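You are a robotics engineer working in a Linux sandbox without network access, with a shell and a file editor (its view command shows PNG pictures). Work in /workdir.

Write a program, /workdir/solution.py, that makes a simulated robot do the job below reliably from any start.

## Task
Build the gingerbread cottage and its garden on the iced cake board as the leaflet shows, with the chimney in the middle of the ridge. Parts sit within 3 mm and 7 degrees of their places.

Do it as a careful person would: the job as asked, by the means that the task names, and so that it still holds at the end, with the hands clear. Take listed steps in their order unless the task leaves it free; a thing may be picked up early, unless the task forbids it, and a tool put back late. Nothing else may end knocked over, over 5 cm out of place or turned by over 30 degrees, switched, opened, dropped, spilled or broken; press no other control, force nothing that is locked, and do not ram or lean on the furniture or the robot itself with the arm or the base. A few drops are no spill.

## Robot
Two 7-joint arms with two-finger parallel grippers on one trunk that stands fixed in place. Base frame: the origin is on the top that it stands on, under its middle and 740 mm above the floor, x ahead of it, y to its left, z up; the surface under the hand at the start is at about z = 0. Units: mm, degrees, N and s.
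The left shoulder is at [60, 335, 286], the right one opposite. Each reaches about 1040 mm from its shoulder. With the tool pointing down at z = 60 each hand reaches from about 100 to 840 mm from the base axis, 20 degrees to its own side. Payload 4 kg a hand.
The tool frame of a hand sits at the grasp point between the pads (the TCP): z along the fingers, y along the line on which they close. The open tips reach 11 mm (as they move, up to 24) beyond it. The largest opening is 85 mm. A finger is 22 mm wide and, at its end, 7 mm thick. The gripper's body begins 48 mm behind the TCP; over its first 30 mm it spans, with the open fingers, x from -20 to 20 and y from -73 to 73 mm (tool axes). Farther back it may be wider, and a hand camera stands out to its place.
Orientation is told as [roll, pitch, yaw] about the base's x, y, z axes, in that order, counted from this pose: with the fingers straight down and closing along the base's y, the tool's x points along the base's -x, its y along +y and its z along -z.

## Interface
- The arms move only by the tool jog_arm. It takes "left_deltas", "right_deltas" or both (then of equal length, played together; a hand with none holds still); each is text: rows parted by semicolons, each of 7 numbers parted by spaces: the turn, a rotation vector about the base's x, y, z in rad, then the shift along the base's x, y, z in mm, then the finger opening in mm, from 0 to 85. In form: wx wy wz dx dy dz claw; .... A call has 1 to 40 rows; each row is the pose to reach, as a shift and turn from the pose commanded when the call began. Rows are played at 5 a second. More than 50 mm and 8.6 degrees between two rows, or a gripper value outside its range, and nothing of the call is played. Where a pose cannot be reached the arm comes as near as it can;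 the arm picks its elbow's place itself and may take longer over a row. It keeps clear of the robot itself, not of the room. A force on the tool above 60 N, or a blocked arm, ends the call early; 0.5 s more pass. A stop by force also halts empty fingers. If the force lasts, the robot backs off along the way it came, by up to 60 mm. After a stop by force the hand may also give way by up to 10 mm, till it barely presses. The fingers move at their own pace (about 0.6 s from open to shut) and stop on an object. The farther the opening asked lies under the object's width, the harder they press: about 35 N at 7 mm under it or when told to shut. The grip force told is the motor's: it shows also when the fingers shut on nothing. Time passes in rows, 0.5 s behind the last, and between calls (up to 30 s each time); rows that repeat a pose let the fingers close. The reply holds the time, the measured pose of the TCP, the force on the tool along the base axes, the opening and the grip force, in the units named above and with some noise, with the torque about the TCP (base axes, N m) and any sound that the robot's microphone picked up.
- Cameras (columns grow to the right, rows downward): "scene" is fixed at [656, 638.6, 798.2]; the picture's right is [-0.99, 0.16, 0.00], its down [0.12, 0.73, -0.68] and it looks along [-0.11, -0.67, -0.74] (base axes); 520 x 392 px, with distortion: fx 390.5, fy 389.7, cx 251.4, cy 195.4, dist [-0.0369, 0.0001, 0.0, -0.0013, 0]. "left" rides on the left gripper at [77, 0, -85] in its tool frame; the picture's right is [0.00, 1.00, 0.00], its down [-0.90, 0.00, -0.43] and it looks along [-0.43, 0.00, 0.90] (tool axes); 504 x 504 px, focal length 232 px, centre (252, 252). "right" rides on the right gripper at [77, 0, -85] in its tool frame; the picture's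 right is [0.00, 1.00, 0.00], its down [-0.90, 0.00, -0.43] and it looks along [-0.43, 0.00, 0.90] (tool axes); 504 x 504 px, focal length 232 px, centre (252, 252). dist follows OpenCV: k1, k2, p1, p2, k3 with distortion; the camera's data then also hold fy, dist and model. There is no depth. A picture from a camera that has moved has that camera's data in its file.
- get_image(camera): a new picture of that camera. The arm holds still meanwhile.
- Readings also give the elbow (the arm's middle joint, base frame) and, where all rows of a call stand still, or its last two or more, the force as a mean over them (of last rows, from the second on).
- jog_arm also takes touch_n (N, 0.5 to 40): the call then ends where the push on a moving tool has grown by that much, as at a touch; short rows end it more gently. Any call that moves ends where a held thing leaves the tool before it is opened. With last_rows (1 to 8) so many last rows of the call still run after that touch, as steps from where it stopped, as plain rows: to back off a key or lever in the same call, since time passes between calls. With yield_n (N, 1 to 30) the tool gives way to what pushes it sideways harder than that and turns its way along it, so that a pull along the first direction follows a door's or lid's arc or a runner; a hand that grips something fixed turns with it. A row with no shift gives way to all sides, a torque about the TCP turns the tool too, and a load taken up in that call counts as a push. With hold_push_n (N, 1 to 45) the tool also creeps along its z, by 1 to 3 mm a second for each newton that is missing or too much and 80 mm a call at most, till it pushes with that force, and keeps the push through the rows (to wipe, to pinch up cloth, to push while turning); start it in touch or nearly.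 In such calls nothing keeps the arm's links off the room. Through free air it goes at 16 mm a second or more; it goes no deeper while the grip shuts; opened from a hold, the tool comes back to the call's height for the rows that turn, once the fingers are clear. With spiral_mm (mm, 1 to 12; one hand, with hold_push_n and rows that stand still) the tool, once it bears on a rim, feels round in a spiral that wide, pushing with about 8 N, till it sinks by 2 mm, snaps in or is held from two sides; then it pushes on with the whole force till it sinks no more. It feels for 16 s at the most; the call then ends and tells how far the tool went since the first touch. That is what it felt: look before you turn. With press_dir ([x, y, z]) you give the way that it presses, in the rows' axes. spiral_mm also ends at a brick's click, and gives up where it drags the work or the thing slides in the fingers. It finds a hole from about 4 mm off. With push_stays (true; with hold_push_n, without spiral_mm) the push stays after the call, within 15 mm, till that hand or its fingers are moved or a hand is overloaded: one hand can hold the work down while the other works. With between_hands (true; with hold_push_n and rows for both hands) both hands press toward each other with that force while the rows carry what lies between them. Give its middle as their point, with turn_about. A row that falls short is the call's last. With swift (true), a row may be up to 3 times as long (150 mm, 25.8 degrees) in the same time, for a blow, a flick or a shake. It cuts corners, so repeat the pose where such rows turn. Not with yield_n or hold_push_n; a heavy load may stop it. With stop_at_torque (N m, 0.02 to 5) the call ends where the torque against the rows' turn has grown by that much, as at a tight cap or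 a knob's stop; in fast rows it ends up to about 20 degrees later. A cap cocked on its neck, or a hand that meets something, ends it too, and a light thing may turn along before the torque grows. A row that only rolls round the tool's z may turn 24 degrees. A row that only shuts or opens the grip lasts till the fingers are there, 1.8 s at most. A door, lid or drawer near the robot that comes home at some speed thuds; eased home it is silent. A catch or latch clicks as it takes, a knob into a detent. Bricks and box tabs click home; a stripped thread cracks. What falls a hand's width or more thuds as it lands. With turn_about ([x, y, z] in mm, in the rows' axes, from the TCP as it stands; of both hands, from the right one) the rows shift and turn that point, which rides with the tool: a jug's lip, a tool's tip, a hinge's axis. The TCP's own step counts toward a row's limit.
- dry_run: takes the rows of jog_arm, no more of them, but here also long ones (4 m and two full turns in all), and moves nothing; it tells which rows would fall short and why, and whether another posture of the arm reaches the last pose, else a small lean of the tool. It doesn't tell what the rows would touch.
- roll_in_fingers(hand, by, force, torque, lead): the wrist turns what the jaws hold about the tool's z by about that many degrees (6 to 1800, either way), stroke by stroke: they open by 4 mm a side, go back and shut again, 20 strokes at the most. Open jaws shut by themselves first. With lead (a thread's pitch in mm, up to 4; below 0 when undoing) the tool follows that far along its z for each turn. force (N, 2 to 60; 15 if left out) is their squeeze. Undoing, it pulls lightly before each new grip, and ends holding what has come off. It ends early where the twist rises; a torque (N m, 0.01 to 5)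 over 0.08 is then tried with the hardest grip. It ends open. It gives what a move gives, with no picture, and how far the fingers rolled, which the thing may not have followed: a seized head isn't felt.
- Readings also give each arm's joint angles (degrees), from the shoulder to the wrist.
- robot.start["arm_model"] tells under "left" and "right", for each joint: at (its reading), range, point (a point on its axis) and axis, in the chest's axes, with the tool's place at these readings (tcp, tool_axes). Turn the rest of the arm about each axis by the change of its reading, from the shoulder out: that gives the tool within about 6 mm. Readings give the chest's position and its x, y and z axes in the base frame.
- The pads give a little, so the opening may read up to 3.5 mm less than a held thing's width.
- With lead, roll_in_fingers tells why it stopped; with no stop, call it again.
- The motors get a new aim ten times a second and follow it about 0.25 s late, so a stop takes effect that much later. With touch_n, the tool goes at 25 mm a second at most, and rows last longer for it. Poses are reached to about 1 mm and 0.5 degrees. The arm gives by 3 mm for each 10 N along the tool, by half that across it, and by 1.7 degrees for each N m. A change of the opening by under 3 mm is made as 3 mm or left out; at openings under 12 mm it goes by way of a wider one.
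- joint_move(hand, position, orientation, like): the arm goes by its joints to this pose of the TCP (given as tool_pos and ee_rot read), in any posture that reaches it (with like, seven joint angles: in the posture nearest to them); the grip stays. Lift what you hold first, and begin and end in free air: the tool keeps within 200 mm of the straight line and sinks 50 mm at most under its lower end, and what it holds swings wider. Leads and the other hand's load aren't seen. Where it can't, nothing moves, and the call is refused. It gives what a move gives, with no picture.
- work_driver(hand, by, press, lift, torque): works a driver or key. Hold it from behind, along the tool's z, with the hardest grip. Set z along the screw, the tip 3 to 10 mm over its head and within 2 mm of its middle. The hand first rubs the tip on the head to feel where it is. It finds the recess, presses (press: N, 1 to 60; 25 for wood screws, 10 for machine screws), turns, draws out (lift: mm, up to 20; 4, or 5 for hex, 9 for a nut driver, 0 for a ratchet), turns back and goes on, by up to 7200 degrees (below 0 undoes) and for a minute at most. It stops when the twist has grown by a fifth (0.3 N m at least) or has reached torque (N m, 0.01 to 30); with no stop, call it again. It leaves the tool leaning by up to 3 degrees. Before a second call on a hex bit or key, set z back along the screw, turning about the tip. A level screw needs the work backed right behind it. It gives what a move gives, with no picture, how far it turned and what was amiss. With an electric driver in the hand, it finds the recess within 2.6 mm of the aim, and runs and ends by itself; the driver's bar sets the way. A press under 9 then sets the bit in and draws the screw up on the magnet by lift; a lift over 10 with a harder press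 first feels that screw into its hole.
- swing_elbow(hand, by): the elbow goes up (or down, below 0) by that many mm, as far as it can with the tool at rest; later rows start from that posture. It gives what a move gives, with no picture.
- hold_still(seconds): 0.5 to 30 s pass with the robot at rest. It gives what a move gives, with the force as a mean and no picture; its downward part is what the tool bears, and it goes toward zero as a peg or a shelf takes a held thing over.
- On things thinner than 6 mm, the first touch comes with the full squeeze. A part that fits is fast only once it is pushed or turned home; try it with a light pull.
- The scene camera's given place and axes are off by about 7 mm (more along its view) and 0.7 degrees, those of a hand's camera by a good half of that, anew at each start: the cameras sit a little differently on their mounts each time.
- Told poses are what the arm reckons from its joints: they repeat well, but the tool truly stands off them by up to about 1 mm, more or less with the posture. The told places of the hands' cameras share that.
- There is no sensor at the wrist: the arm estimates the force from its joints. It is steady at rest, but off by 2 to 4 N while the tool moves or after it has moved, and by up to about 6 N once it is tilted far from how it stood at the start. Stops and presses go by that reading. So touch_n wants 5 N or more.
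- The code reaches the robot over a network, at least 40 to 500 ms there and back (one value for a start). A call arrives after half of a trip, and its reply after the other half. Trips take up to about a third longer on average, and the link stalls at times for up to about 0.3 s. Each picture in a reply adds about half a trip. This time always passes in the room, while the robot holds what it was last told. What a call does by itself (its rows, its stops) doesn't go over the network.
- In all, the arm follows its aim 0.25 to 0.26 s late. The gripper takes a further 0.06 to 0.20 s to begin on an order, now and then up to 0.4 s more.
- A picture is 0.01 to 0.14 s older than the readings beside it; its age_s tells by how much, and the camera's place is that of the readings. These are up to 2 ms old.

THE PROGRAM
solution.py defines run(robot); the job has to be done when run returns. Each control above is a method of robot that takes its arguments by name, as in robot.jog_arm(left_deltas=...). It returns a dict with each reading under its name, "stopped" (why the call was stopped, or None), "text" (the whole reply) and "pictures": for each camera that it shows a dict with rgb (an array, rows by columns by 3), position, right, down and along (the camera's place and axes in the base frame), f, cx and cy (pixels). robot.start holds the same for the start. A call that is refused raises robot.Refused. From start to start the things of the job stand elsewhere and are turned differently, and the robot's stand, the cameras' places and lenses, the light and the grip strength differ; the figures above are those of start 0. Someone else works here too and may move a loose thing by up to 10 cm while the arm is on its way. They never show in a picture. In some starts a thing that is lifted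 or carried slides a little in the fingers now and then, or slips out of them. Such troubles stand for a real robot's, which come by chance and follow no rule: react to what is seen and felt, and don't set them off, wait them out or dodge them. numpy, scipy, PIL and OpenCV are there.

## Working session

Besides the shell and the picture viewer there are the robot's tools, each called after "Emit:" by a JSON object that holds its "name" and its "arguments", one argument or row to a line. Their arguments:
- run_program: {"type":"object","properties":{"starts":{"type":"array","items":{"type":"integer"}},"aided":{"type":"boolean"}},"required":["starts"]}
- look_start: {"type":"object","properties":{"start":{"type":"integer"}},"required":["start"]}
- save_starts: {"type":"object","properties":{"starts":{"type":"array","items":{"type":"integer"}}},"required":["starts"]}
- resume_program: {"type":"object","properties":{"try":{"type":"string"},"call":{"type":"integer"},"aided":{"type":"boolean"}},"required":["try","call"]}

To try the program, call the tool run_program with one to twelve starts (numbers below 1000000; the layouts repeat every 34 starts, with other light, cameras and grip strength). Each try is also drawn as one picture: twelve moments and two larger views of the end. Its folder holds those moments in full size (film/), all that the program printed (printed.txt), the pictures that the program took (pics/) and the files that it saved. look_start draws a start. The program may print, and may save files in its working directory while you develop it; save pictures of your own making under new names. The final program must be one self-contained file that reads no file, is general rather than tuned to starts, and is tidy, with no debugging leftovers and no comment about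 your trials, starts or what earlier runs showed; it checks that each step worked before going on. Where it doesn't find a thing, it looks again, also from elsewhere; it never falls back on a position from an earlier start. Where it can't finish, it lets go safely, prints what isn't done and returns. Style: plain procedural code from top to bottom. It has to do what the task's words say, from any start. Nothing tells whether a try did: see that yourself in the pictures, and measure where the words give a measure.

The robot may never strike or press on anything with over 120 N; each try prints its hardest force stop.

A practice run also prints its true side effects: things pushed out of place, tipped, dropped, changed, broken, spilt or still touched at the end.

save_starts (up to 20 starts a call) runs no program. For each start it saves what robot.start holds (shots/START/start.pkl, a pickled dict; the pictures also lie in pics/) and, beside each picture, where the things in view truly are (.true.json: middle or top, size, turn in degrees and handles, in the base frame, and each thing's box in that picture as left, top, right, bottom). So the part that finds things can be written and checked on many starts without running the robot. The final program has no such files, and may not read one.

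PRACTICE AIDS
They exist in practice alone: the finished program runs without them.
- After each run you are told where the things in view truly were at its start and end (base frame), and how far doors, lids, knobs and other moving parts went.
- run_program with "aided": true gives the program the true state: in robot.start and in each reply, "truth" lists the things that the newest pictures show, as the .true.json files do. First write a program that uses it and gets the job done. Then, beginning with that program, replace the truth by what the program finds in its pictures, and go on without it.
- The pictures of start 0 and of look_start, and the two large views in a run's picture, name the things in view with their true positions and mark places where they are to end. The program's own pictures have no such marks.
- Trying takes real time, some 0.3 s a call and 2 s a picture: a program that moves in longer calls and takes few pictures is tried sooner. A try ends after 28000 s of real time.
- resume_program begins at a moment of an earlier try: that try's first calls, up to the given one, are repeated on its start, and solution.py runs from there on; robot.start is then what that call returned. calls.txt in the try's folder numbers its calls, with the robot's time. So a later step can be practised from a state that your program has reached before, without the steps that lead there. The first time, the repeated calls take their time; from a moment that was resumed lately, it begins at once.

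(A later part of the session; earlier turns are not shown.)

```bash
cd /workdir && cat src/g_task.py && diff -r src tmp/src_v6 | head -80
```

```text
# ---------------------------------------------------------------- taking and placing

def top_of(body):
    return dots_of([body])[:, 2].max()


def squeeze(job, hand, width):
    """Shuts the fingers just enough for a light hold, for gingerbread breaks under a full one."""
    unders = (0.5, 0.55, 0.6, 0.65, 0.7, 0.7, 0.75) if width == THICK else (0.3, 0.6, 0.9, 1.2, 1.5, 1.8, 2.2, 2.6)
    for under in unders:
        set_fingers(job, hand, width - under)
        if job['reply'][hand + '_grasp_force'] > (1.4 if under == unders[-1] else 2.2):
            return True
        set_fingers(job, hand, width + 7)
    return False


def take(job, plan):
    """Looks at the part from close by, grips it and lifts it, and tells whether that worked."""
    hand, part, grip = plan['hand'], plan['part'], plan['grip']
    job[hand]['opening'] = plan['width'] + 7
    planned = middle_of(part)
    rise = shift(z=top_of(part) + 50 - (part['pose'] @ grip)[2, 3])
    if not any(examine(job, hand, part, spot) for spot in vantages(job, hand, part, rise @ part['pose'] @ grip)[:3]):
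        part['on'] = 'lost'
        return False
    if max(apart(planned, middle_of(part))) > 7 or not travel(job, hand, rise @ part['pose'] @ grip):
        return False
    if not glide(job, hand, part['pose'] @ grip, touch_n=10) or not squeeze(job, hand, plan['width']):
        glide(job, hand, rise @ job[hand]['aim'])
        return False
    view = look(job, hand)
    if part['on'] != 'table':
        locate(job, part['on'], view)
    if part['on'] != 'board':
        part['rest'] = inv(job['rack']['pose']) @ part['pose']
    error = untwist(inv(part['pose'] @ grip) @ job[hand]['aim']) * (1, 0, 1, 0, 1, 0)
    part.update(on=hand, plan=plan, held=inv(grip @ twist(error)))
    plan['taken'] = part['held']
    glide(job, hand, shift(z=20) @ job[hand]['aim'], pace=8)
    return True


def holds(job, hand):
    return job['reply'][hand + '_grasp_force'] > 0.8


def watch(job, plan):
    """Finds the held part and the base below it in one view, and tells whether both are there."""
    hand, part = plan['hand'], plan['part']
    view = look(job, hand)
    tool = job[hand]['aim']
    between_pads = tool @ shift(z=10) @ turn(Y, np.degrees(np.arctan2(-tool[2, 0], -tool[2, 2])))
    located = locate(job, plan['base'], view)
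    seen = refit(job, part, view, between_pads, (0.7, 0.7, 0.7, 2, 0.4, 0.7))
    part['held'] = inv(tool) @ part['pose']
    if located and roofing(plan):
        for gable in gables_of(job):
            joint, slack = gable['pose'] @ shift(z=30), (0.4, 0.6, 0.2, 0.6, 0.2, 0.6)
            change, match = fit(view, [gable], all_but(job, [gable]), joint, slack)
            move([gable] if match > 0.45 else [], change)
    return located and seen


def roofing(plan):
    return plan['part']['kind'] == 'roof slab' and plan['base'] == 'board'


def gables_of(job):
    return [part for part in job['parts'] if 'gable' in part['kind']]


def seat_of(job, plan):
    """Where the held part is to be let go. A slab follows the gables' pegs, a little to one side after many misses."""
    seat = job[plan['base']]['pose'] @ plan['goal']
    if not roofing(plan):
        return seat
    pegs = [min(apply(inv(seat) @ gable['pose'], [(-61, 0, 58), (61, 0, 58)]), key=norm) for gable in gables_of(job)]
    return seat @ shift(np.mean(pegs, axis=0)[0] + (0, 0, 0, 0.7, -0.7)[plan['part']['misses'] % 5])


def hover(job, plan):
    """Brings the held part over its seat and tells whether it hangs there steadily."""
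    hand, part = plan['hand'], plan['part']
    above = shift(z=plan['heights'][0])
    for _ in range(5):
        travel(job, hand, above @ seat_of(job, plan) @ inv(part['held']))
        if not holds(job, hand):
            return False
        if watch(job, plan) and max(apart(above @ seat_of(job, plan), part['pose'])) < 3:
            return True
    return False


def slid(plan):
    """Whether the part has moved too far in the fingers to be set in precisely."""
    x, _, z, _, tip, _ = abs(untwist(inv(plan['taken']) @ plan['part']['held']))
    return x > 2.5 or z > 3 or tip > 2 if roofing(plan) else x > 4 or z > 9 or tip > 3


def lower(job, plan):
    """Lowers the held part by stages and tells whether it went home without being pushed off its way.

    A slab that has found the pegs is drawn to the middle of its play in the last stage.
    A part that slips out this near its seat is left to the inspection."""
    hand, part, base = plan['hand'], plan['part'], job[plan['base']]
    foot = [(x, 0, 0) for x in dots_of([dict(part, pose=np.eye(4))])[:, 0].max() * np.array([-0.8, 0.8])]
    stages = [shift(z=height) @ inv(base['pose']) @ seat_of(job, plan) for height in plan['heights']]
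    stages.append(shift(z=0.6 if roofing(plan) else 0.2) @ plan['goal'])
    tools = [base['pose'] @ stage @ inv(part['held']) for stage in stages]
    glide(job, hand, tools[0])
    free = job['reply'][hand + '_force'][2]
    for stage, tool in zip(stages[1:], tools[1:]):
        before = part['held']
        glide(job, hand, tool, pace=5, touch_n=9)
        if not holds(job, hand):
            break
        watch(job, plan)
        pushed = norm(apply(part['held'], foot) - apply(before, foot), axis=1).max()
        off = norm(apply(part['pose'], foot) - apply(base['pose'] @ stage, foot), axis=1).max()
        borne = job['reply'][hand + '_force'][2] - free
        if off > 3.2 or roofing(plan) and (borne > 3.2 or pushed > 1.8 and tool is tools[1]):
            part['misses'] += 1
            glide(job, hand, shift(z=tools[0][2, 3] + 5 - job[hand]['aim'][2, 3]) @ job[hand]['aim'], pace=8)
            return False
    return True


def let_go(job, plan):
    """Opens the fingers and draws them off upward. A slab is first let down on to the gables."""
    hand, part = plan['hand'], plan['part']
    loose = part['kind'] == 'chimney' and plan['base'] == 'rack'
    part.update(on='table' if loose else plan['base'], pose=job[plan['base']]['pose'] @ plan['goal'])
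    if roofing(plan):
        side = np.sign(plan['goal'][0, 3])
        edge = (0, THICK / 2, 88)
        sink = apply(job['board']['pose'] @ on_roof(side, 35), edge) - apply(part['pose'], edge)
        opening = 14 + max(norm(sink) / 4 - 1, 0)
        set_fingers(job, hand, opening)
        back = shift(*(-part['pose'][:3, 1] * (opening - THICK) / 2 + sink + 6 * part['pose'][:3, 2]))
        glide(job, hand, back @ job[hand]['aim'], pace=4)
        glide(job, hand, shift(*(25 * part['pose'][:3, 2])) @ job[hand]['aim'], pace=4)
        part['pose'] = job['board']['pose'] @ on_roof(side)
    else:
        set_fingers(job, hand, plan['width'] + 7)
    tips = job[hand]['aim'][2, 3] - 30
    glide(job, hand, shift(z=max(top_of(part) + 15 - tips, 15)) @ job[hand]['aim'], pace=10)


def put(job, plan):
    """Sets the held part in and tells whether that worked. If not, the part goes back to where it rested."""
    hand, part = plan['hand'], plan['part']
    for _ in range(1 if roofing(plan) else 3):
        if not hover(job, plan) or slid(plan):
            break
        if lower(job, plan):
            let_go(job, plan)
            return True
    if holds(job, hand):
        set_back(job, plan)
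    else:
        part['on'] = 'lost'
        set_fingers(job, hand, plan['width'] + 7)
    return False


def set_back(job, plan):
    """Sets the held part down where it rested, or else at another free place."""
    hand, part = plan['hand'], plan['part']

    def room(goal):
        tool = job['rack']['pose'] @ goal @ inv(part['held'])
        return min(room_at(job, hand, tool), clearance(carried(job, hand)[:1], [tool, shift(z=25) @ tool], scenery(job), 6))

    stops = stops_for(job, dict(part, pose=job[plan['base']]['pose'] @ plan['goal']))
    plan = dict(plan, base='rack', heights=(18,), goal=max([part['rest']] + stops, key=room))
    hover(job, plan)
    if not lower(job, plan):
        hover(job, plan)
        glide(job, hand, seat_of(job, plan) @ inv(part['held']), pace=5, touch_n=9)
    let_go(job, plan)


def stands_at(job, part, place):
    """Whether the part is at its place. It cannot have sunk into what bears it, though it may seem so."""
    found = middle_of(part)
    for flip in (np.eye(4), HALF):
        wanted = middle_of(dict(part, pose=job['board']['pose'] @ place @ flip))
        x, y, z = found[:3, 3] - wanted[:3, 3]
        if norm((x, y, max(z, 0))) < 3 and apart(found, wanted)[1] < 5:
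            return True
    return False


def inspect(job, plan, place):
    """Tells whether the part that was let go stands at its place."""
    hand, part = plan['hand'], plan['part']
    spots = vantages(job, hand, part, job[hand]['aim'])[:3]
    return any(examine(job, hand, part, spot) and stands_at(job, part, place) for spot in spots)


# ---------------------------------------------------------------- the job

def start_job(robot):
    rack, parts = rack_and_parts()
    chimney = dict(kind='chimney', pose=shift(z=-500), prisms=CHIMNEY, on='lost', misses=0)
    job = dict(robot=robot, reply=robot.start, rack=rack, parts=parts + [chimney], chimney=chimney, shoulder={},
               board=dict(pose=np.eye(4), prisms=board_prisms()))
    for hand in HANDS:
        tool, lens = tool_pose(robot.start, hand), view_of(robot.start['pictures'][hand])
        job[hand] = dict(aim=tool, opening=14.0, parked=False, lens=lens, mount=inv(tool) @ lens['told'],
                         correction=np.eye(4), gains=1.0)
        job['shoulder'][hand] = np.add(robot.start['chest position'], robot.start['arm_model'][hand]['point'][1])
    return job


def find_things(job):
    """Finds the board and the rack, and how the cameras sit on the hands."""
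    views = [view_of(picture) for picture in job['robot'].start['pictures'].values()]
    for hand in HANDS:
        park(job, hand)
    views.append(look(job, 'scene'))
    for base in ('board', 'rack'):
        level(job, base)
        move(group(job, base), seek(job, base, views))
    for hand in ('right', 'left'):
        calibrate(job, hand)
    travel(job, 'left', job['rack']['pose'] @ shift(130, 200, 200) @ QUARTER @ DOWN)
    view = look(job, 'left')
    move(group(job, 'rack'), seek(job, 'rack', [view], 30))
    if not locate(job, 'rack', view):
        raise RuntimeError('the parts could not be found')


def build(job, kind, place):
    """Does one step of the leaflet, with new tries where it fails."""
    parts = [part for part in job['parts'] if part['kind'] == kind and part['on'] != 'board']
    goals, heights = goals_of(kind, place), heights_of(kind)
    for _ in range(12):
        if kind == 'chimney' and parts[0]['on'] == 'lost':
            survey(job)
        if any(part['on'] == 'lost' for part in parts):
            break
        plan = make_plan(job, parts, 'board', goals, heights) or plan_by_way_of_rack(job, parts[0], goals, heights)
        if not plan:
            break
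        parts = [plan['part']]
        if take(job, plan) and put(job, plan) and plan['base'] == 'board' and inspect(job, plan, place):
            return
    raise RuntimeError('the %s is not in its place' % kind)


def run(robot):
    job, steps = start_job(robot), list(STEPS)
    try:
        find_things(job)
        while steps:
            build(job, *steps[0])
            steps.pop(0)
    except (RuntimeError, robot.Refused) as trouble:
        print('Stopped: %s. Not in place: %s.' % (trouble, ', '.join(kind for kind, _ in steps)))
    for hand in HANDS:
        for part in held_by(job, hand):
            set_back(job, part['plan'])
        park(job, hand)
```

```bash
cd /workdir && cp solution.py tmp/solution_sway_023.py && cp tmp/solution_final_022.py solution.py && wc solution.py && sed -n 1,420p solution.py
```

```text
 1231  8224 61657 solution.py
"""Builds the gingerbread cottage and its garden on the cake board.

A model of the kit is fitted to the cameras' pictures. Each part is then looked at, taken with a light grip,
set in under watch and inspected before the next step of the leaflet begins.
"""
import cv2
import numpy as np
from scipy.optimize import least_squares
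from scipy.spatial.transform import Rotation

X, Y, Z = np.eye(3)
inv = np.linalg.inv
norm = np.linalg.norm


# ---------------------------------------------------------------- poses (4 x 4, mm and degrees)

def shift(x=0.0, y=0.0, z=0.0):
    pose = np.eye(4)
    pose[:3, 3] = x, y, z
    return pose


def turn(axis, degrees):
    pose = np.eye(4)
    pose[:3, :3] = Rotation.from_rotvec(np.radians(degrees) * np.asarray(axis, float)).as_matrix()
    return pose


def twist(six):
    """The pose for three shifts and a rotation vector in degrees."""
    return shift(*six[:3]) @ turn(six[3:], 1.0)


def untwist(pose):
    return np.r_[pose[:3, 3], np.degrees(Rotation.from_matrix(pose[:3, :3]).as_rotvec())]


def apply(pose, points):
    return np.asarray(points, float) @ pose[:3, :3].T + pose[:3, 3]


def heading(pose):
    return np.degrees(np.arctan2(pose[1, 0], pose[0, 0]))


def apart(a, b):
    """Distance and angle between two poses."""
    six = untwist(inv(a) @ b)
    return norm(six[:3]), norm(six[3:])


# ---------------------------------------------------------------- the kit
# A body is a pose and a list of prisms. A prism is an outline in x and z, with a thickness along y.
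# A part's origin is the middle of its foot. On the board, x runs along the fences and the path leads to -y.
# In the rack, x leads from the gables to the fences.

THICK = 7.0
MAT_TOP = 9.0
BOARD_TOP = 23.0
HOUSE = shift(0, 45)
FLAT = turn(X, -90)
QUARTER = turn(Z, 90)
HALF = turn(Z, 180)


def prism(outline, thick, colour, at=np.eye(4)):
    outline = np.array(outline, float)
    near, far = (np.insert(outline, 1, y, axis=1) for y in (-thick / 2, thick / 2))
    starts = np.vstack([near, far, near])
    ends = np.vstack([np.roll(near, -1, 0), np.roll(far, -1, 0), far])
    dots = np.vstack([np.linspace(a, b, int(min(norm(b - a) / 6, 25)) + 1, False) for a, b in zip(starts, ends)])
    return dict(outline=outline, half=thick / 2, colour=colour, at=at, low=near.min(0), high=far.max(0),
                starts=apply(at, starts), ends=apply(at, ends), dots=apply(at, dots))


def block(size, colour, at=np.eye(4)):
    x, z = size[0] / 2, size[2] / 2
    return prism([(-x, -z), (x, -z), (x, z), (-x, z)], size[1], colour, at)


def mirrored(right_half):
    return right_half + [(-x, z) for x, z in reversed(right_half) if x != 0]


def disc(radius):
    return [(radius * np.cos(a), radius * np.sin(a)) for a in np.radians(np.arange(0, 360, 22.5))]


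def sunflower(middle):
    petals = [(r * np.sin(a), middle - r * np.cos(a))
              for a, r in zip(np.radians(np.arange(30, 181, 15)), [18.3, 15.2] * 6)]
    return mirrored([(15, 0), (15, 12), (5, 19), (5, middle - 15)] + [(round(x, 2), z) for x, z in petals])


def ribs(at, spans, colour, height):
    """Ribs along both faces of a part, over the given spans."""
    return [block((b - a, 5, height), colour, at @ shift((a + b) / 2, side * 6.7, height / 2))
            for a, b in spans for side in (-1, 1)]


def socket(at, foot, spans):
    """The piped ribs round a part's foot."""
    ends = [block((5, 14, 6), 'green', at @ shift(side * (foot / 2 + 3.25), 0, 3)) for side in (-1, 1)]
    return ribs(at, spans, 'green', 6) + ends


GABLE = mirrored([(33.6, 0), (35.6, 4), (35.6, 30), (44.4, 30), (44.4, 4), (46.4, 0), (61, 0), (61, 53),
                  (66, 58), (61, 63), (56, 58), (0, 114)])

# For each kind: its outline, the length of its foot, how high the fingertips take it, and its places in the rack.
KINDS = {
    'wall': (mirrored([(60, 0), (60, 58), (50.4, 58), (48.4, 54), (48.4, 29), (39.6, 29), (39.6, 54), (37.6, 58)]),
             120, 36, [(130, -245), (130, 245)]),
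    'door gable': (GABLE, 122, 86, [(0, -245)]),
    'window gable': (GABLE, 122, 86, [(0, 245)]),
    'roof slab': (mirrored([(39.4, 0), (39.4, 9), (48.6, 9), (48.6, 0), (62, 0), (62, 88)]),
                  124, 70, [(65, -245), (65, 245)]),
    'lower tree half': (mirrored([(29, 0), (29, 10), (9.5, 66), (6.4, 66), (4.4, 62), (4.4, 33)]), 58, 42, [(195, 215)]),
    'upper tree half': (mirrored([(4.4, 34), (4.4, 4), (6.4, 0), (29, 0), (29, 10), (3, 86)]), 58, 69, [(195, 310)]),
    'tall sunflower': (sunflower(75), 30, 70, [(195, -345)]),
    'short sunflower': (sunflower(46), 30, 41, [(195, -275), (195, -205)]),
    'cat': (mirrored([(15, 0), (16.7, 10), (14, 24), (9.3, 31.5), (13, 37.5), (13, 53), (6, 47)]), 33, 29, [(260, -320)]),
    'fence': (mirrored([(40, 0), (40, 25), (32, 32), (24, 25), (16, 32), (8, 25), (0, 32)]),
              80, 14, [(260, -225), (260, 225)]),
}
CHIMNEY = [prism(mirrored([(0, 12.5), (12.5, 0), (15, 0), (15, 36)]), 22, 'brown'),
           block((31.5, 23.5, 4), 'snow', shift(z=38))]

# How the loose chimney can stand or lie: its turn, the height of its middle and the turn after which it looks the same.
CHIMNEY_RESTS = (np.eye(4), 20, 180), (turn(X, 180), 20, 180), (turn(Y, 88.4), 15.6, 360), (turn(X, 88.4), 11.6, 360)


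def on_roof(side, lean=45.0):
    """A slab with its notches on the pegs of one side, leaning from the upright towards the ridge."""
    pegs = HOUSE @ turn(Z, side * 90) @ shift(0, -56, 58) @ turn(X, -45)
    return pegs @ shift(z=THICK * np.sin(np.radians(45 - lean))) @ turn(X, 45 - lean) @ shift(0, -THICK / 2, -9)


# The leaflet's steps in their order: what goes where on the board.
STEPS = [
    ('wall', HOUSE @ shift(-40) @ QUARTER), ('wall', HOUSE @ shift(40) @ QUARTER),
    ('door gable', HOUSE @ shift(0, -44)), ('window gable', HOUSE @ shift(0, 44)),
    ('roof slab', on_roof(-1)), ('roof slab', on_roof(1)),
    ('chimney', HOUSE @ shift(z=111.4)),
    ('lower tree half', shift(108, 60)), ('upper tree half', shift(108, 60) @ QUARTER),
    ('tall sunflower', shift(-112, 80)), ('short sunflower', shift(-112, 0)), ('short sunflower', shift(112, -30)),
    ('cat', shift(-48, -50)),
    ('fence', shift(-85, -98)), ('fence', shift(85, -98)),
]


def board_prisms():
    prisms = [block((300, 240, 14), 'icing', shift(z=-7))]
    prisms += [prism(disc(7.8), 0.1, 'red', shift(0, y) @ FLAT) for y in (-35, -57, -79, -101)]
    for kind, place in STEPS:
        if kind == 'wall':
            prisms += socket(place, 120, [(-32, 32)])
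        elif kind == 'lower tree half':
            prisms += socket(place, 58, [(-29, -8), (8, 29)])
        elif kind in ('tall sunflower', 'short sunflower', 'cat', 'fence'):
            foot = KINDS[kind][1]
            prisms += socket(place, foot, [(-foot / 2, foot / 2)])
    return prisms


def rack_and_parts():
    """The grey mat with its rails, the table and the leaflet, and the flat parts as they stand between the rails."""
    prisms = [block((350, 860, MAT_TOP), 'mat', shift(135, 0, -MAT_TOP / 2)),
              block((880, 1150, 30), 'wood', shift(-105, 0, -MAT_TOP - 15)),
              block((200, 470, 1), 'paper', shift(-195, 0, -MAT_TOP)),
              prism([(-115, 65), (-225, 265), (-300, 265), (-300, 65)], 700, 'paper')]
    parts = []
    for kind, (outline, foot, _, places) in KINDS.items():
        for x, y in places:
            home = shift(x, y) @ QUARTER
            prisms += ribs(home, [(-foot / 2, foot / 2)], 'rail', 8)
            parts.append(dict(kind=kind, home=home, pose=home, prisms=[prism(outline, THICK, 'brown')], on='rack', misses=0))
    return dict(pose=np.eye(4), prisms=prisms), parts


def gripper_prisms(opening):
    """The hand and its camera in the tool's frame. A narrow gap between the pads is too dark to see into."""
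    y, tip = opening / 2, 23.5 - 12.5 * (opening / 85) ** 3
    pad = y if opening > 10 else 0
    finger = [(pad, tip), (y + 7.5, tip), (y + 15, tip - 20), (y + 19, tip - 38), (pad, tip - 38)]
    links = [(y, tip - 38), (y + 21, tip - 38), (y + 30, tip - 52), (max(66, y + 30), -62), (66, -78), (0, -78),
             (0, -52), (3.4, -52)]
    prisms = [prism(outline, thick, 'dark', turn(Z, angle))
              for outline, thick in ((finger, 23), (links, 40)) for angle in (-90, 90)]
    return prisms + [prism(disc(45), 270, 'dark', shift(z=-213) @ FLAT), block((60, 60, 40), 'lens', shift(75, 0, -95))]


def dots_of(bodies):
    return np.vstack([apply(body['pose'], solid['dots']) for body in bodies for solid in body['prisms']])


def move(bodies, change):
    for body in bodies:
        body['pose'] = change @ body['pose']


def inside(outline, points):
    a, b = outline, np.roll(outline, -1, 0)
    x, z = points[:, :1], points[:, 1:]
    crossing = a[:, 0] + (z - a[:, 1]) * (b[:, 0] - a[:, 0]) / (b[:, 1] - a[:, 1] + 1e-12)
    return (((a[:, 1] > z) != (b[:, 1] > z)) & (x < crossing)).sum(1) % 2 == 1


def distance(bodies, points, least):
    """How near the points come to the bodies, if nearer than least."""
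    for body in bodies:
        for solid in body['prisms']:
            pose = body['pose'] @ solid['at']
            local = (points - pose[:3, 3]) @ pose[:3, :3]
            local = local[((local > solid['low'] - least) & (local < solid['high'] + least)).all(1)]
            if len(local):
                side = np.roll(solid['outline'], -1, 0) - solid['outline']
                offset = local[:, None, ::2] - solid['outline']
                share = np.clip((offset * side).sum(2) / (side ** 2).sum(1), 0, 1)
                flat = norm(offset - share[..., None] * side, axis=2).min(1) * ~inside(solid['outline'], local[:, ::2])
                least = min(least, np.hypot(flat, np.maximum(abs(local[:, 1]) - solid['half'], 0)).min())
    return least


def clearance(movers, poses, obstacles, enough):
    """How near bodies that are given in the tool's frame come to the obstacles at these poses of the tool."""
    own, foreign = dots_of(movers), dots_of(obstacles)
    for pose in poses:
        enough = distance(obstacles, apply(pose, own), enough)
        enough = distance(movers, apply(inv(pose), foreign[norm(foreign - pose[:3, 3], axis=1) < 380]), enough)
        if enough == 0:
            break
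    return enough

# ---------------------------------------------------------------- seeing

# Hues as (red - green, green - blue, blue). An edge is sought along the difference of its two sides' hues,
# or, where they are alike, as a step in the shading.
HUES = {'brown': (70, 45, 0), 'green': (-65, 75, 0), 'red': (130, 0, 0), 'wood': (40, 62, 0), 'rail': (38, 40, 0),
        'icing': (0, 0, 0), 'mat': (0, 0, 0), 'none': (0, 0, 0), 'snow': (0, 0, 110), 'paper': (0, 0, 110)}
OUTLINED = ('brown', 'green', 'red', 'snow', 'rail')


def view_of(picture, correction=np.eye(4), gains=1.0):
    """A picture with its camera's pose, and its colours split into hues and shading."""
    pose = shift(*picture['position'])
    pose[:3, :3] = Rotation.from_matrix(np.array([picture[k] for k in ('right', 'down', 'along')]).T).as_matrix()
    rgb = np.clip(picture['rgb'] * gains, 0, 255).astype(np.uint8)
    red, green, blue = np.moveaxis(rgb.astype(np.float32), 2, 0)
    return dict(told=pose, pose=pose @ correction, rgb=rgb, hands=[],
                hues=np.dstack([red - green, green - blue, blue, 2 * np.log(red + 20)]),
                focal=np.array([picture['f'], picture.get('fy', picture['f'])]),
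                centre=np.array([picture['cx'], picture['cy']]), bulge=picture.get('dist', [0.0])[0])


def project(view, points):
    local = apply(inv(view['pose']), points)
    flat = local[..., :2] / np.maximum(local[..., 2:], 1.0)
    spread = np.minimum((flat ** 2).sum(-1, keepdims=True), 2.0)
    return flat * (1 + view['bulge'] * spread) * view['focal'] + view['centre'], local[..., 2]


def rays(view, pixels):
    flat = (np.asarray(pixels, float) - view['centre']) / view['focal']
    flat = flat / (1 + view['bulge'] * (flat ** 2).sum(-1, keepdims=True))
    return np.c_[flat, np.ones(len(flat))] @ view['pose'][:3, :3].T


def within(view, pixels, margin=2):
    rows, columns = view['rgb'].shape[:2]
    return ((pixels > margin) & (pixels < (columns - 1 - margin, rows - 1 - margin))).all(-1)


def sample(image, pixels):
    flat = pixels.reshape(-1, 2).astype(np.float32)
    padded = np.pad(flat, ((0, -len(flat) % 500 + 500), (0, 0))).reshape(-1, 500, 2)
    values = cv2.remap(image, padded, None, cv2.INTER_LINEAR, borderMode=cv2.BORDER_REPLICATE)
    return values.reshape(padded.size // 2, -1)[:len(flat)].reshape(pixels.shape[:-1] + image.shape[2:])


def cast(bodies, origin, directions):
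    """For each ray the depth, the body's number and the colour of the first thing that it meets."""
    depth = np.full(len(directions), np.inf)
    owner = np.full(len(directions), -1)
    colour = np.full(len(directions), 'none', dtype='U5')
    units = directions / norm(directions, axis=1, keepdims=True)
    for number, body in enumerate(bodies):
        for solid in (solid for solid in body['prisms'] if solid['colour'] != 'lens'):
            pose = body['pose'] @ solid['at']
            middle = apply(pose, (solid['low'] + solid['high']) / 2) - origin
            near = np.flatnonzero(middle @ middle - (units @ middle) ** 2 < norm(solid['high'] - solid['low']) ** 2 / 4)
            if not len(near):
                continue
            start = (origin - pose[:3, 3]) @ pose[:3, :3]
            way = directions[near] @ pose[:3, :3] + 1e-9
            first, second = (solid['low'] - start) / way, (solid['high'] - start) / way
            enter = np.maximum(np.minimum(first, second).max(1), 0)
            leave = np.maximum(first, second).min(1)
            keep = (enter < leave) & (enter < depth[near])
            near, way, enter, leave = near[keep], way[keep][:, ::2], enter[keep], leave[keep]
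            corner = solid['outline'] - start[::2]
            side = np.roll(corner, -1, 0) - corner
            cross = way[:, :1] * side[:, 1] - way[:, 1:] * side[:, 0] + 1e-12
            reach = (corner[:, 0] * side[:, 1] - corner[:, 1] * side[:, 0]) / cross
            share = (corner[:, 0] * way[:, 1:] - corner[:, 1] * way[:, :1]) / cross
            valid = (share >= 0) & (share <= 1) & (reach > enter[:, None] - 1e-4) & (reach < leave[:, None] + 1e-4)
            hit = np.where(inside(corner, way * enter[:, None]), enter, np.where(valid, reach, np.inf).min(1))
            better = hit < depth[near]
            depth[near[better]], owner[near[better]], colour[near[better]] = hit[better], number, solid['colour']
    return depth, owner, colour


def colours_due(view, bodies):
    """The colour that the bodies should show at every third pixel."""
    rows, columns = view['rgb'].shape[:2]
    grid = np.stack(np.meshgrid(np.arange(1, columns, 3), np.arange(1, rows, 3)), -1)
    return cast(bodies + view['hands'], view['pose'][:3, 3], rays(view, grid.reshape(-1, 2)))[2].reshape(grid.shape[:2])


def area_of(view, thirds):
    """The inner part of an area that is given at every third pixel."""
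    inner = cv2.erode(thirds.astype(np.uint8), np.ones((3, 3)))
    return cv2.resize(inner, view['rgb'].shape[1::-1], interpolation=cv2.INTER_NEAREST)


def mat_grey(view, colours):
    greys = view['rgb'][1::3, 1::3][colours == 'mat']
    return np.median(greys, axis=0) if len(greys) > 100 else np.full(3, 95.0)


def outline_points(view, bodies, others):
    """Points on the edges that the view shows of the bodies, with their normals and what changes across them."""
    solids = [(number, body['pose'], solid) for number, body in enumerate(bodies)
              for solid in body['prisms'] if solid['colour'] in OUTLINED]
    starts, ends = (np.vstack([apply(pose, solid[key]) for _, pose, solid in solids]) for key in ('starts', 'ends'))
    owners = np.concatenate([[number] * len(solid['starts']) for number, _, solid in solids])
    (a, deep_a), (b, deep_b) = project(view, starts), project(view, ends)
    length = norm(b - a, axis=1)
    counts = np.where((deep_a > 20) & (deep_b > 20) & (length > 1.5), 1.7 * np.sqrt(length) - 1, 0).astype(int)
    edge = np.repeat(np.arange(len(counts)), counts)
    share = (np.arange(len(edge)) - np.repeat(np.cumsum(counts) - counts, counts) + 1.0) / (counts[edge] + 1)
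    points = starts[edge] + share[:, None] * (ends - starts)[edge]
    pixels, deep = project(view, points)
    keep = within(view, pixels, 6)
    edge, points, pixels, deep = edge[keep], points[keep], pixels[keep], deep[keep]
    normals = (b - a)[edge][:, ::-1] * (1, -1) / length[edge, None]
    probes = pixels[:, None] + np.array([-2.0, -0.2, 0.2, 2.0])[:, None] * normals[:, None]
    found = cast(bodies + others + view['hands'], view['pose'][:3, 3], rays(view, probes.reshape(-1, 2)))
    depth, owner, colour = (value.reshape(-1, 4) for value in found)
    hue = np.array([HUES.get(name, (np.nan,) * 3) for name in colour.ravel()], float).reshape(-1, 4, 3)
    own = (owner[:, 1:3] == owners[edge, None]) & (abs(depth[:, 1:3] - deep[:, None]) < 3) & np.isin(colour[:, 1:3], OUTLINED)
    shown = own.any(1) & (depth[:, 1:3].min(1) > deep - 3)
    outward = np.where(own[:, :1], 1.0, -1.0)
    contrast = (hue[:, 1] - hue[:, 2]) * outward
    beside = abs(((hue[:, ::3] - hue[:, 1:3]) * contrast[:, None]).sum(2)).max(1)
    coloured = (norm(contrast, axis=1) > 34) & (beside < 0.3 * (contrast ** 2).sum(1))
    shaded = np.isin(colour, ('brown', 'rail')).all(1) & (len(bodies) == 1 and 'kind' in bodies[0])
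    contrast = np.c_[contrast * coloured[:, None], ~coloured]
    keep = shown & (coloured | shaded)
    return points[keep], (normals * outward)[keep], contrast[keep]


def steps_at(view, pixels, normals, contrast, width):
    """How much of the expected edge the picture shows within a width round each pixel."""
    inner, outer = (sample(view['hues'], pixels + side * width / 2 * normals) for side in (-1, 1))
    step = ((inner - outer) * contrast).sum(-1) / (contrast ** 2).sum(-1)
    return np.where(contrast[..., 3] > 0, abs(step), step)


def edge_offsets(view, pixels, normals, contrast, reach):
    """How far along each normal the picture shows the expected edge, and whether it shows one."""
    offsets = np.arange(-reach, reach + 0.01, 0.5)
    step = steps_at(view, pixels + offsets[:, None, None] * normals, normals, contrast, 1.5).T
    peak = (step[:, 1:-1] >= step[:, :-2]) & (step[:, 1:-1] > step[:, 2:])
    best = 1 + (peak * step[:, 1:-1] * np.exp(-0.5 * (offsets[1:-1] / reach) ** 2)).argmax(1)
    rows = np.arange(len(best))
    before, top, after = step[rows, best - 1], step[rows, best], step[rows, best + 1]
    fine = np.clip((after - before) / (4 * top - 2 * before - 2 * after + 1e-9), -0.5, 0.5)
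    return offsets[best] + 0.5 * fine, peak[rows, best - 1] & (top > 0.14)


def slopes(view, frame, points, normals):
    """How the points move along their normals, in pixels, with each of the frame's six motions."""
    local, pixels = apply(inv(frame), points), project(view, points)[0]
    return np.transpose([((project(view, apply(frame @ twist(step), local))[0] - pixels) * normals).sum(1) / 0.01
                         for step in 0.01 * np.eye(6)])


def fit(view, bodies, others, frame, slack, reaches=(4, 2.5, 2)):
    """The change of pose that lays the bodies' edges on the picture's, and the share of the outline that then matches.

    slack holds the expected errors along and about the frame's axes."""
    change, moved, slack = np.eye(4), np.zeros(7), np.r_[slack, 0.3]
    for reach in reaches:
        points, normals, contrast = outline_points(view, [dict(body, pose=change @ body['pose']) for body in bodies], others)
        if len(points) < 8:
            return np.eye(4), 0.0
        pixels, deep = project(view, points)
        coloured, blur = contrast[:, 3] == 0, np.hypot(0.7, 0.35 * view['focal'][0] / deep)
        misses, seen = edge_offsets(view, pixels, normals, contrast, reach)
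        rows, misses = np.c_[slopes(view, change @ frame, points, normals), coloured] / blur[:, None], misses / blur
        moved[6], step = 0.0, np.zeros(7)
        for width in np.geomspace(reach, max(reach / 4, 0.6), 6):
            weights = seen * np.where(coloured, 1.0, 0.6) / (1 + ((misses - rows @ step) / width) ** 2) ** 2
            weighted = rows.T * weights
            step = np.linalg.solve(weighted @ rows + np.diag(slack ** -2.0), weighted @ misses - moved / slack ** 2)
        moved += step
        change = change @ frame @ twist(step[:6]) @ inv(frame)
    counted = np.where(coloured, 1.0, 0.2)
    return change, counted @ (seen & (abs(misses - rows @ step) < 1.1)) / counted.sum()


def scan(view, part, others, frame, span):
    """The slide and turn in the frame's xz plane that suit the picture best, and by how many edge points they do better."""
    points, normals, contrast = outline_points(view, [part], others)
    if len(points) < 8:
        return np.eye(4), 0.0
    local, amounts = apply(inv(frame), points), np.linspace(-span, span, 21)
    slides = np.stack(np.meshgrid(amounts, 0, amounts), -1).reshape(-1, 3)
```

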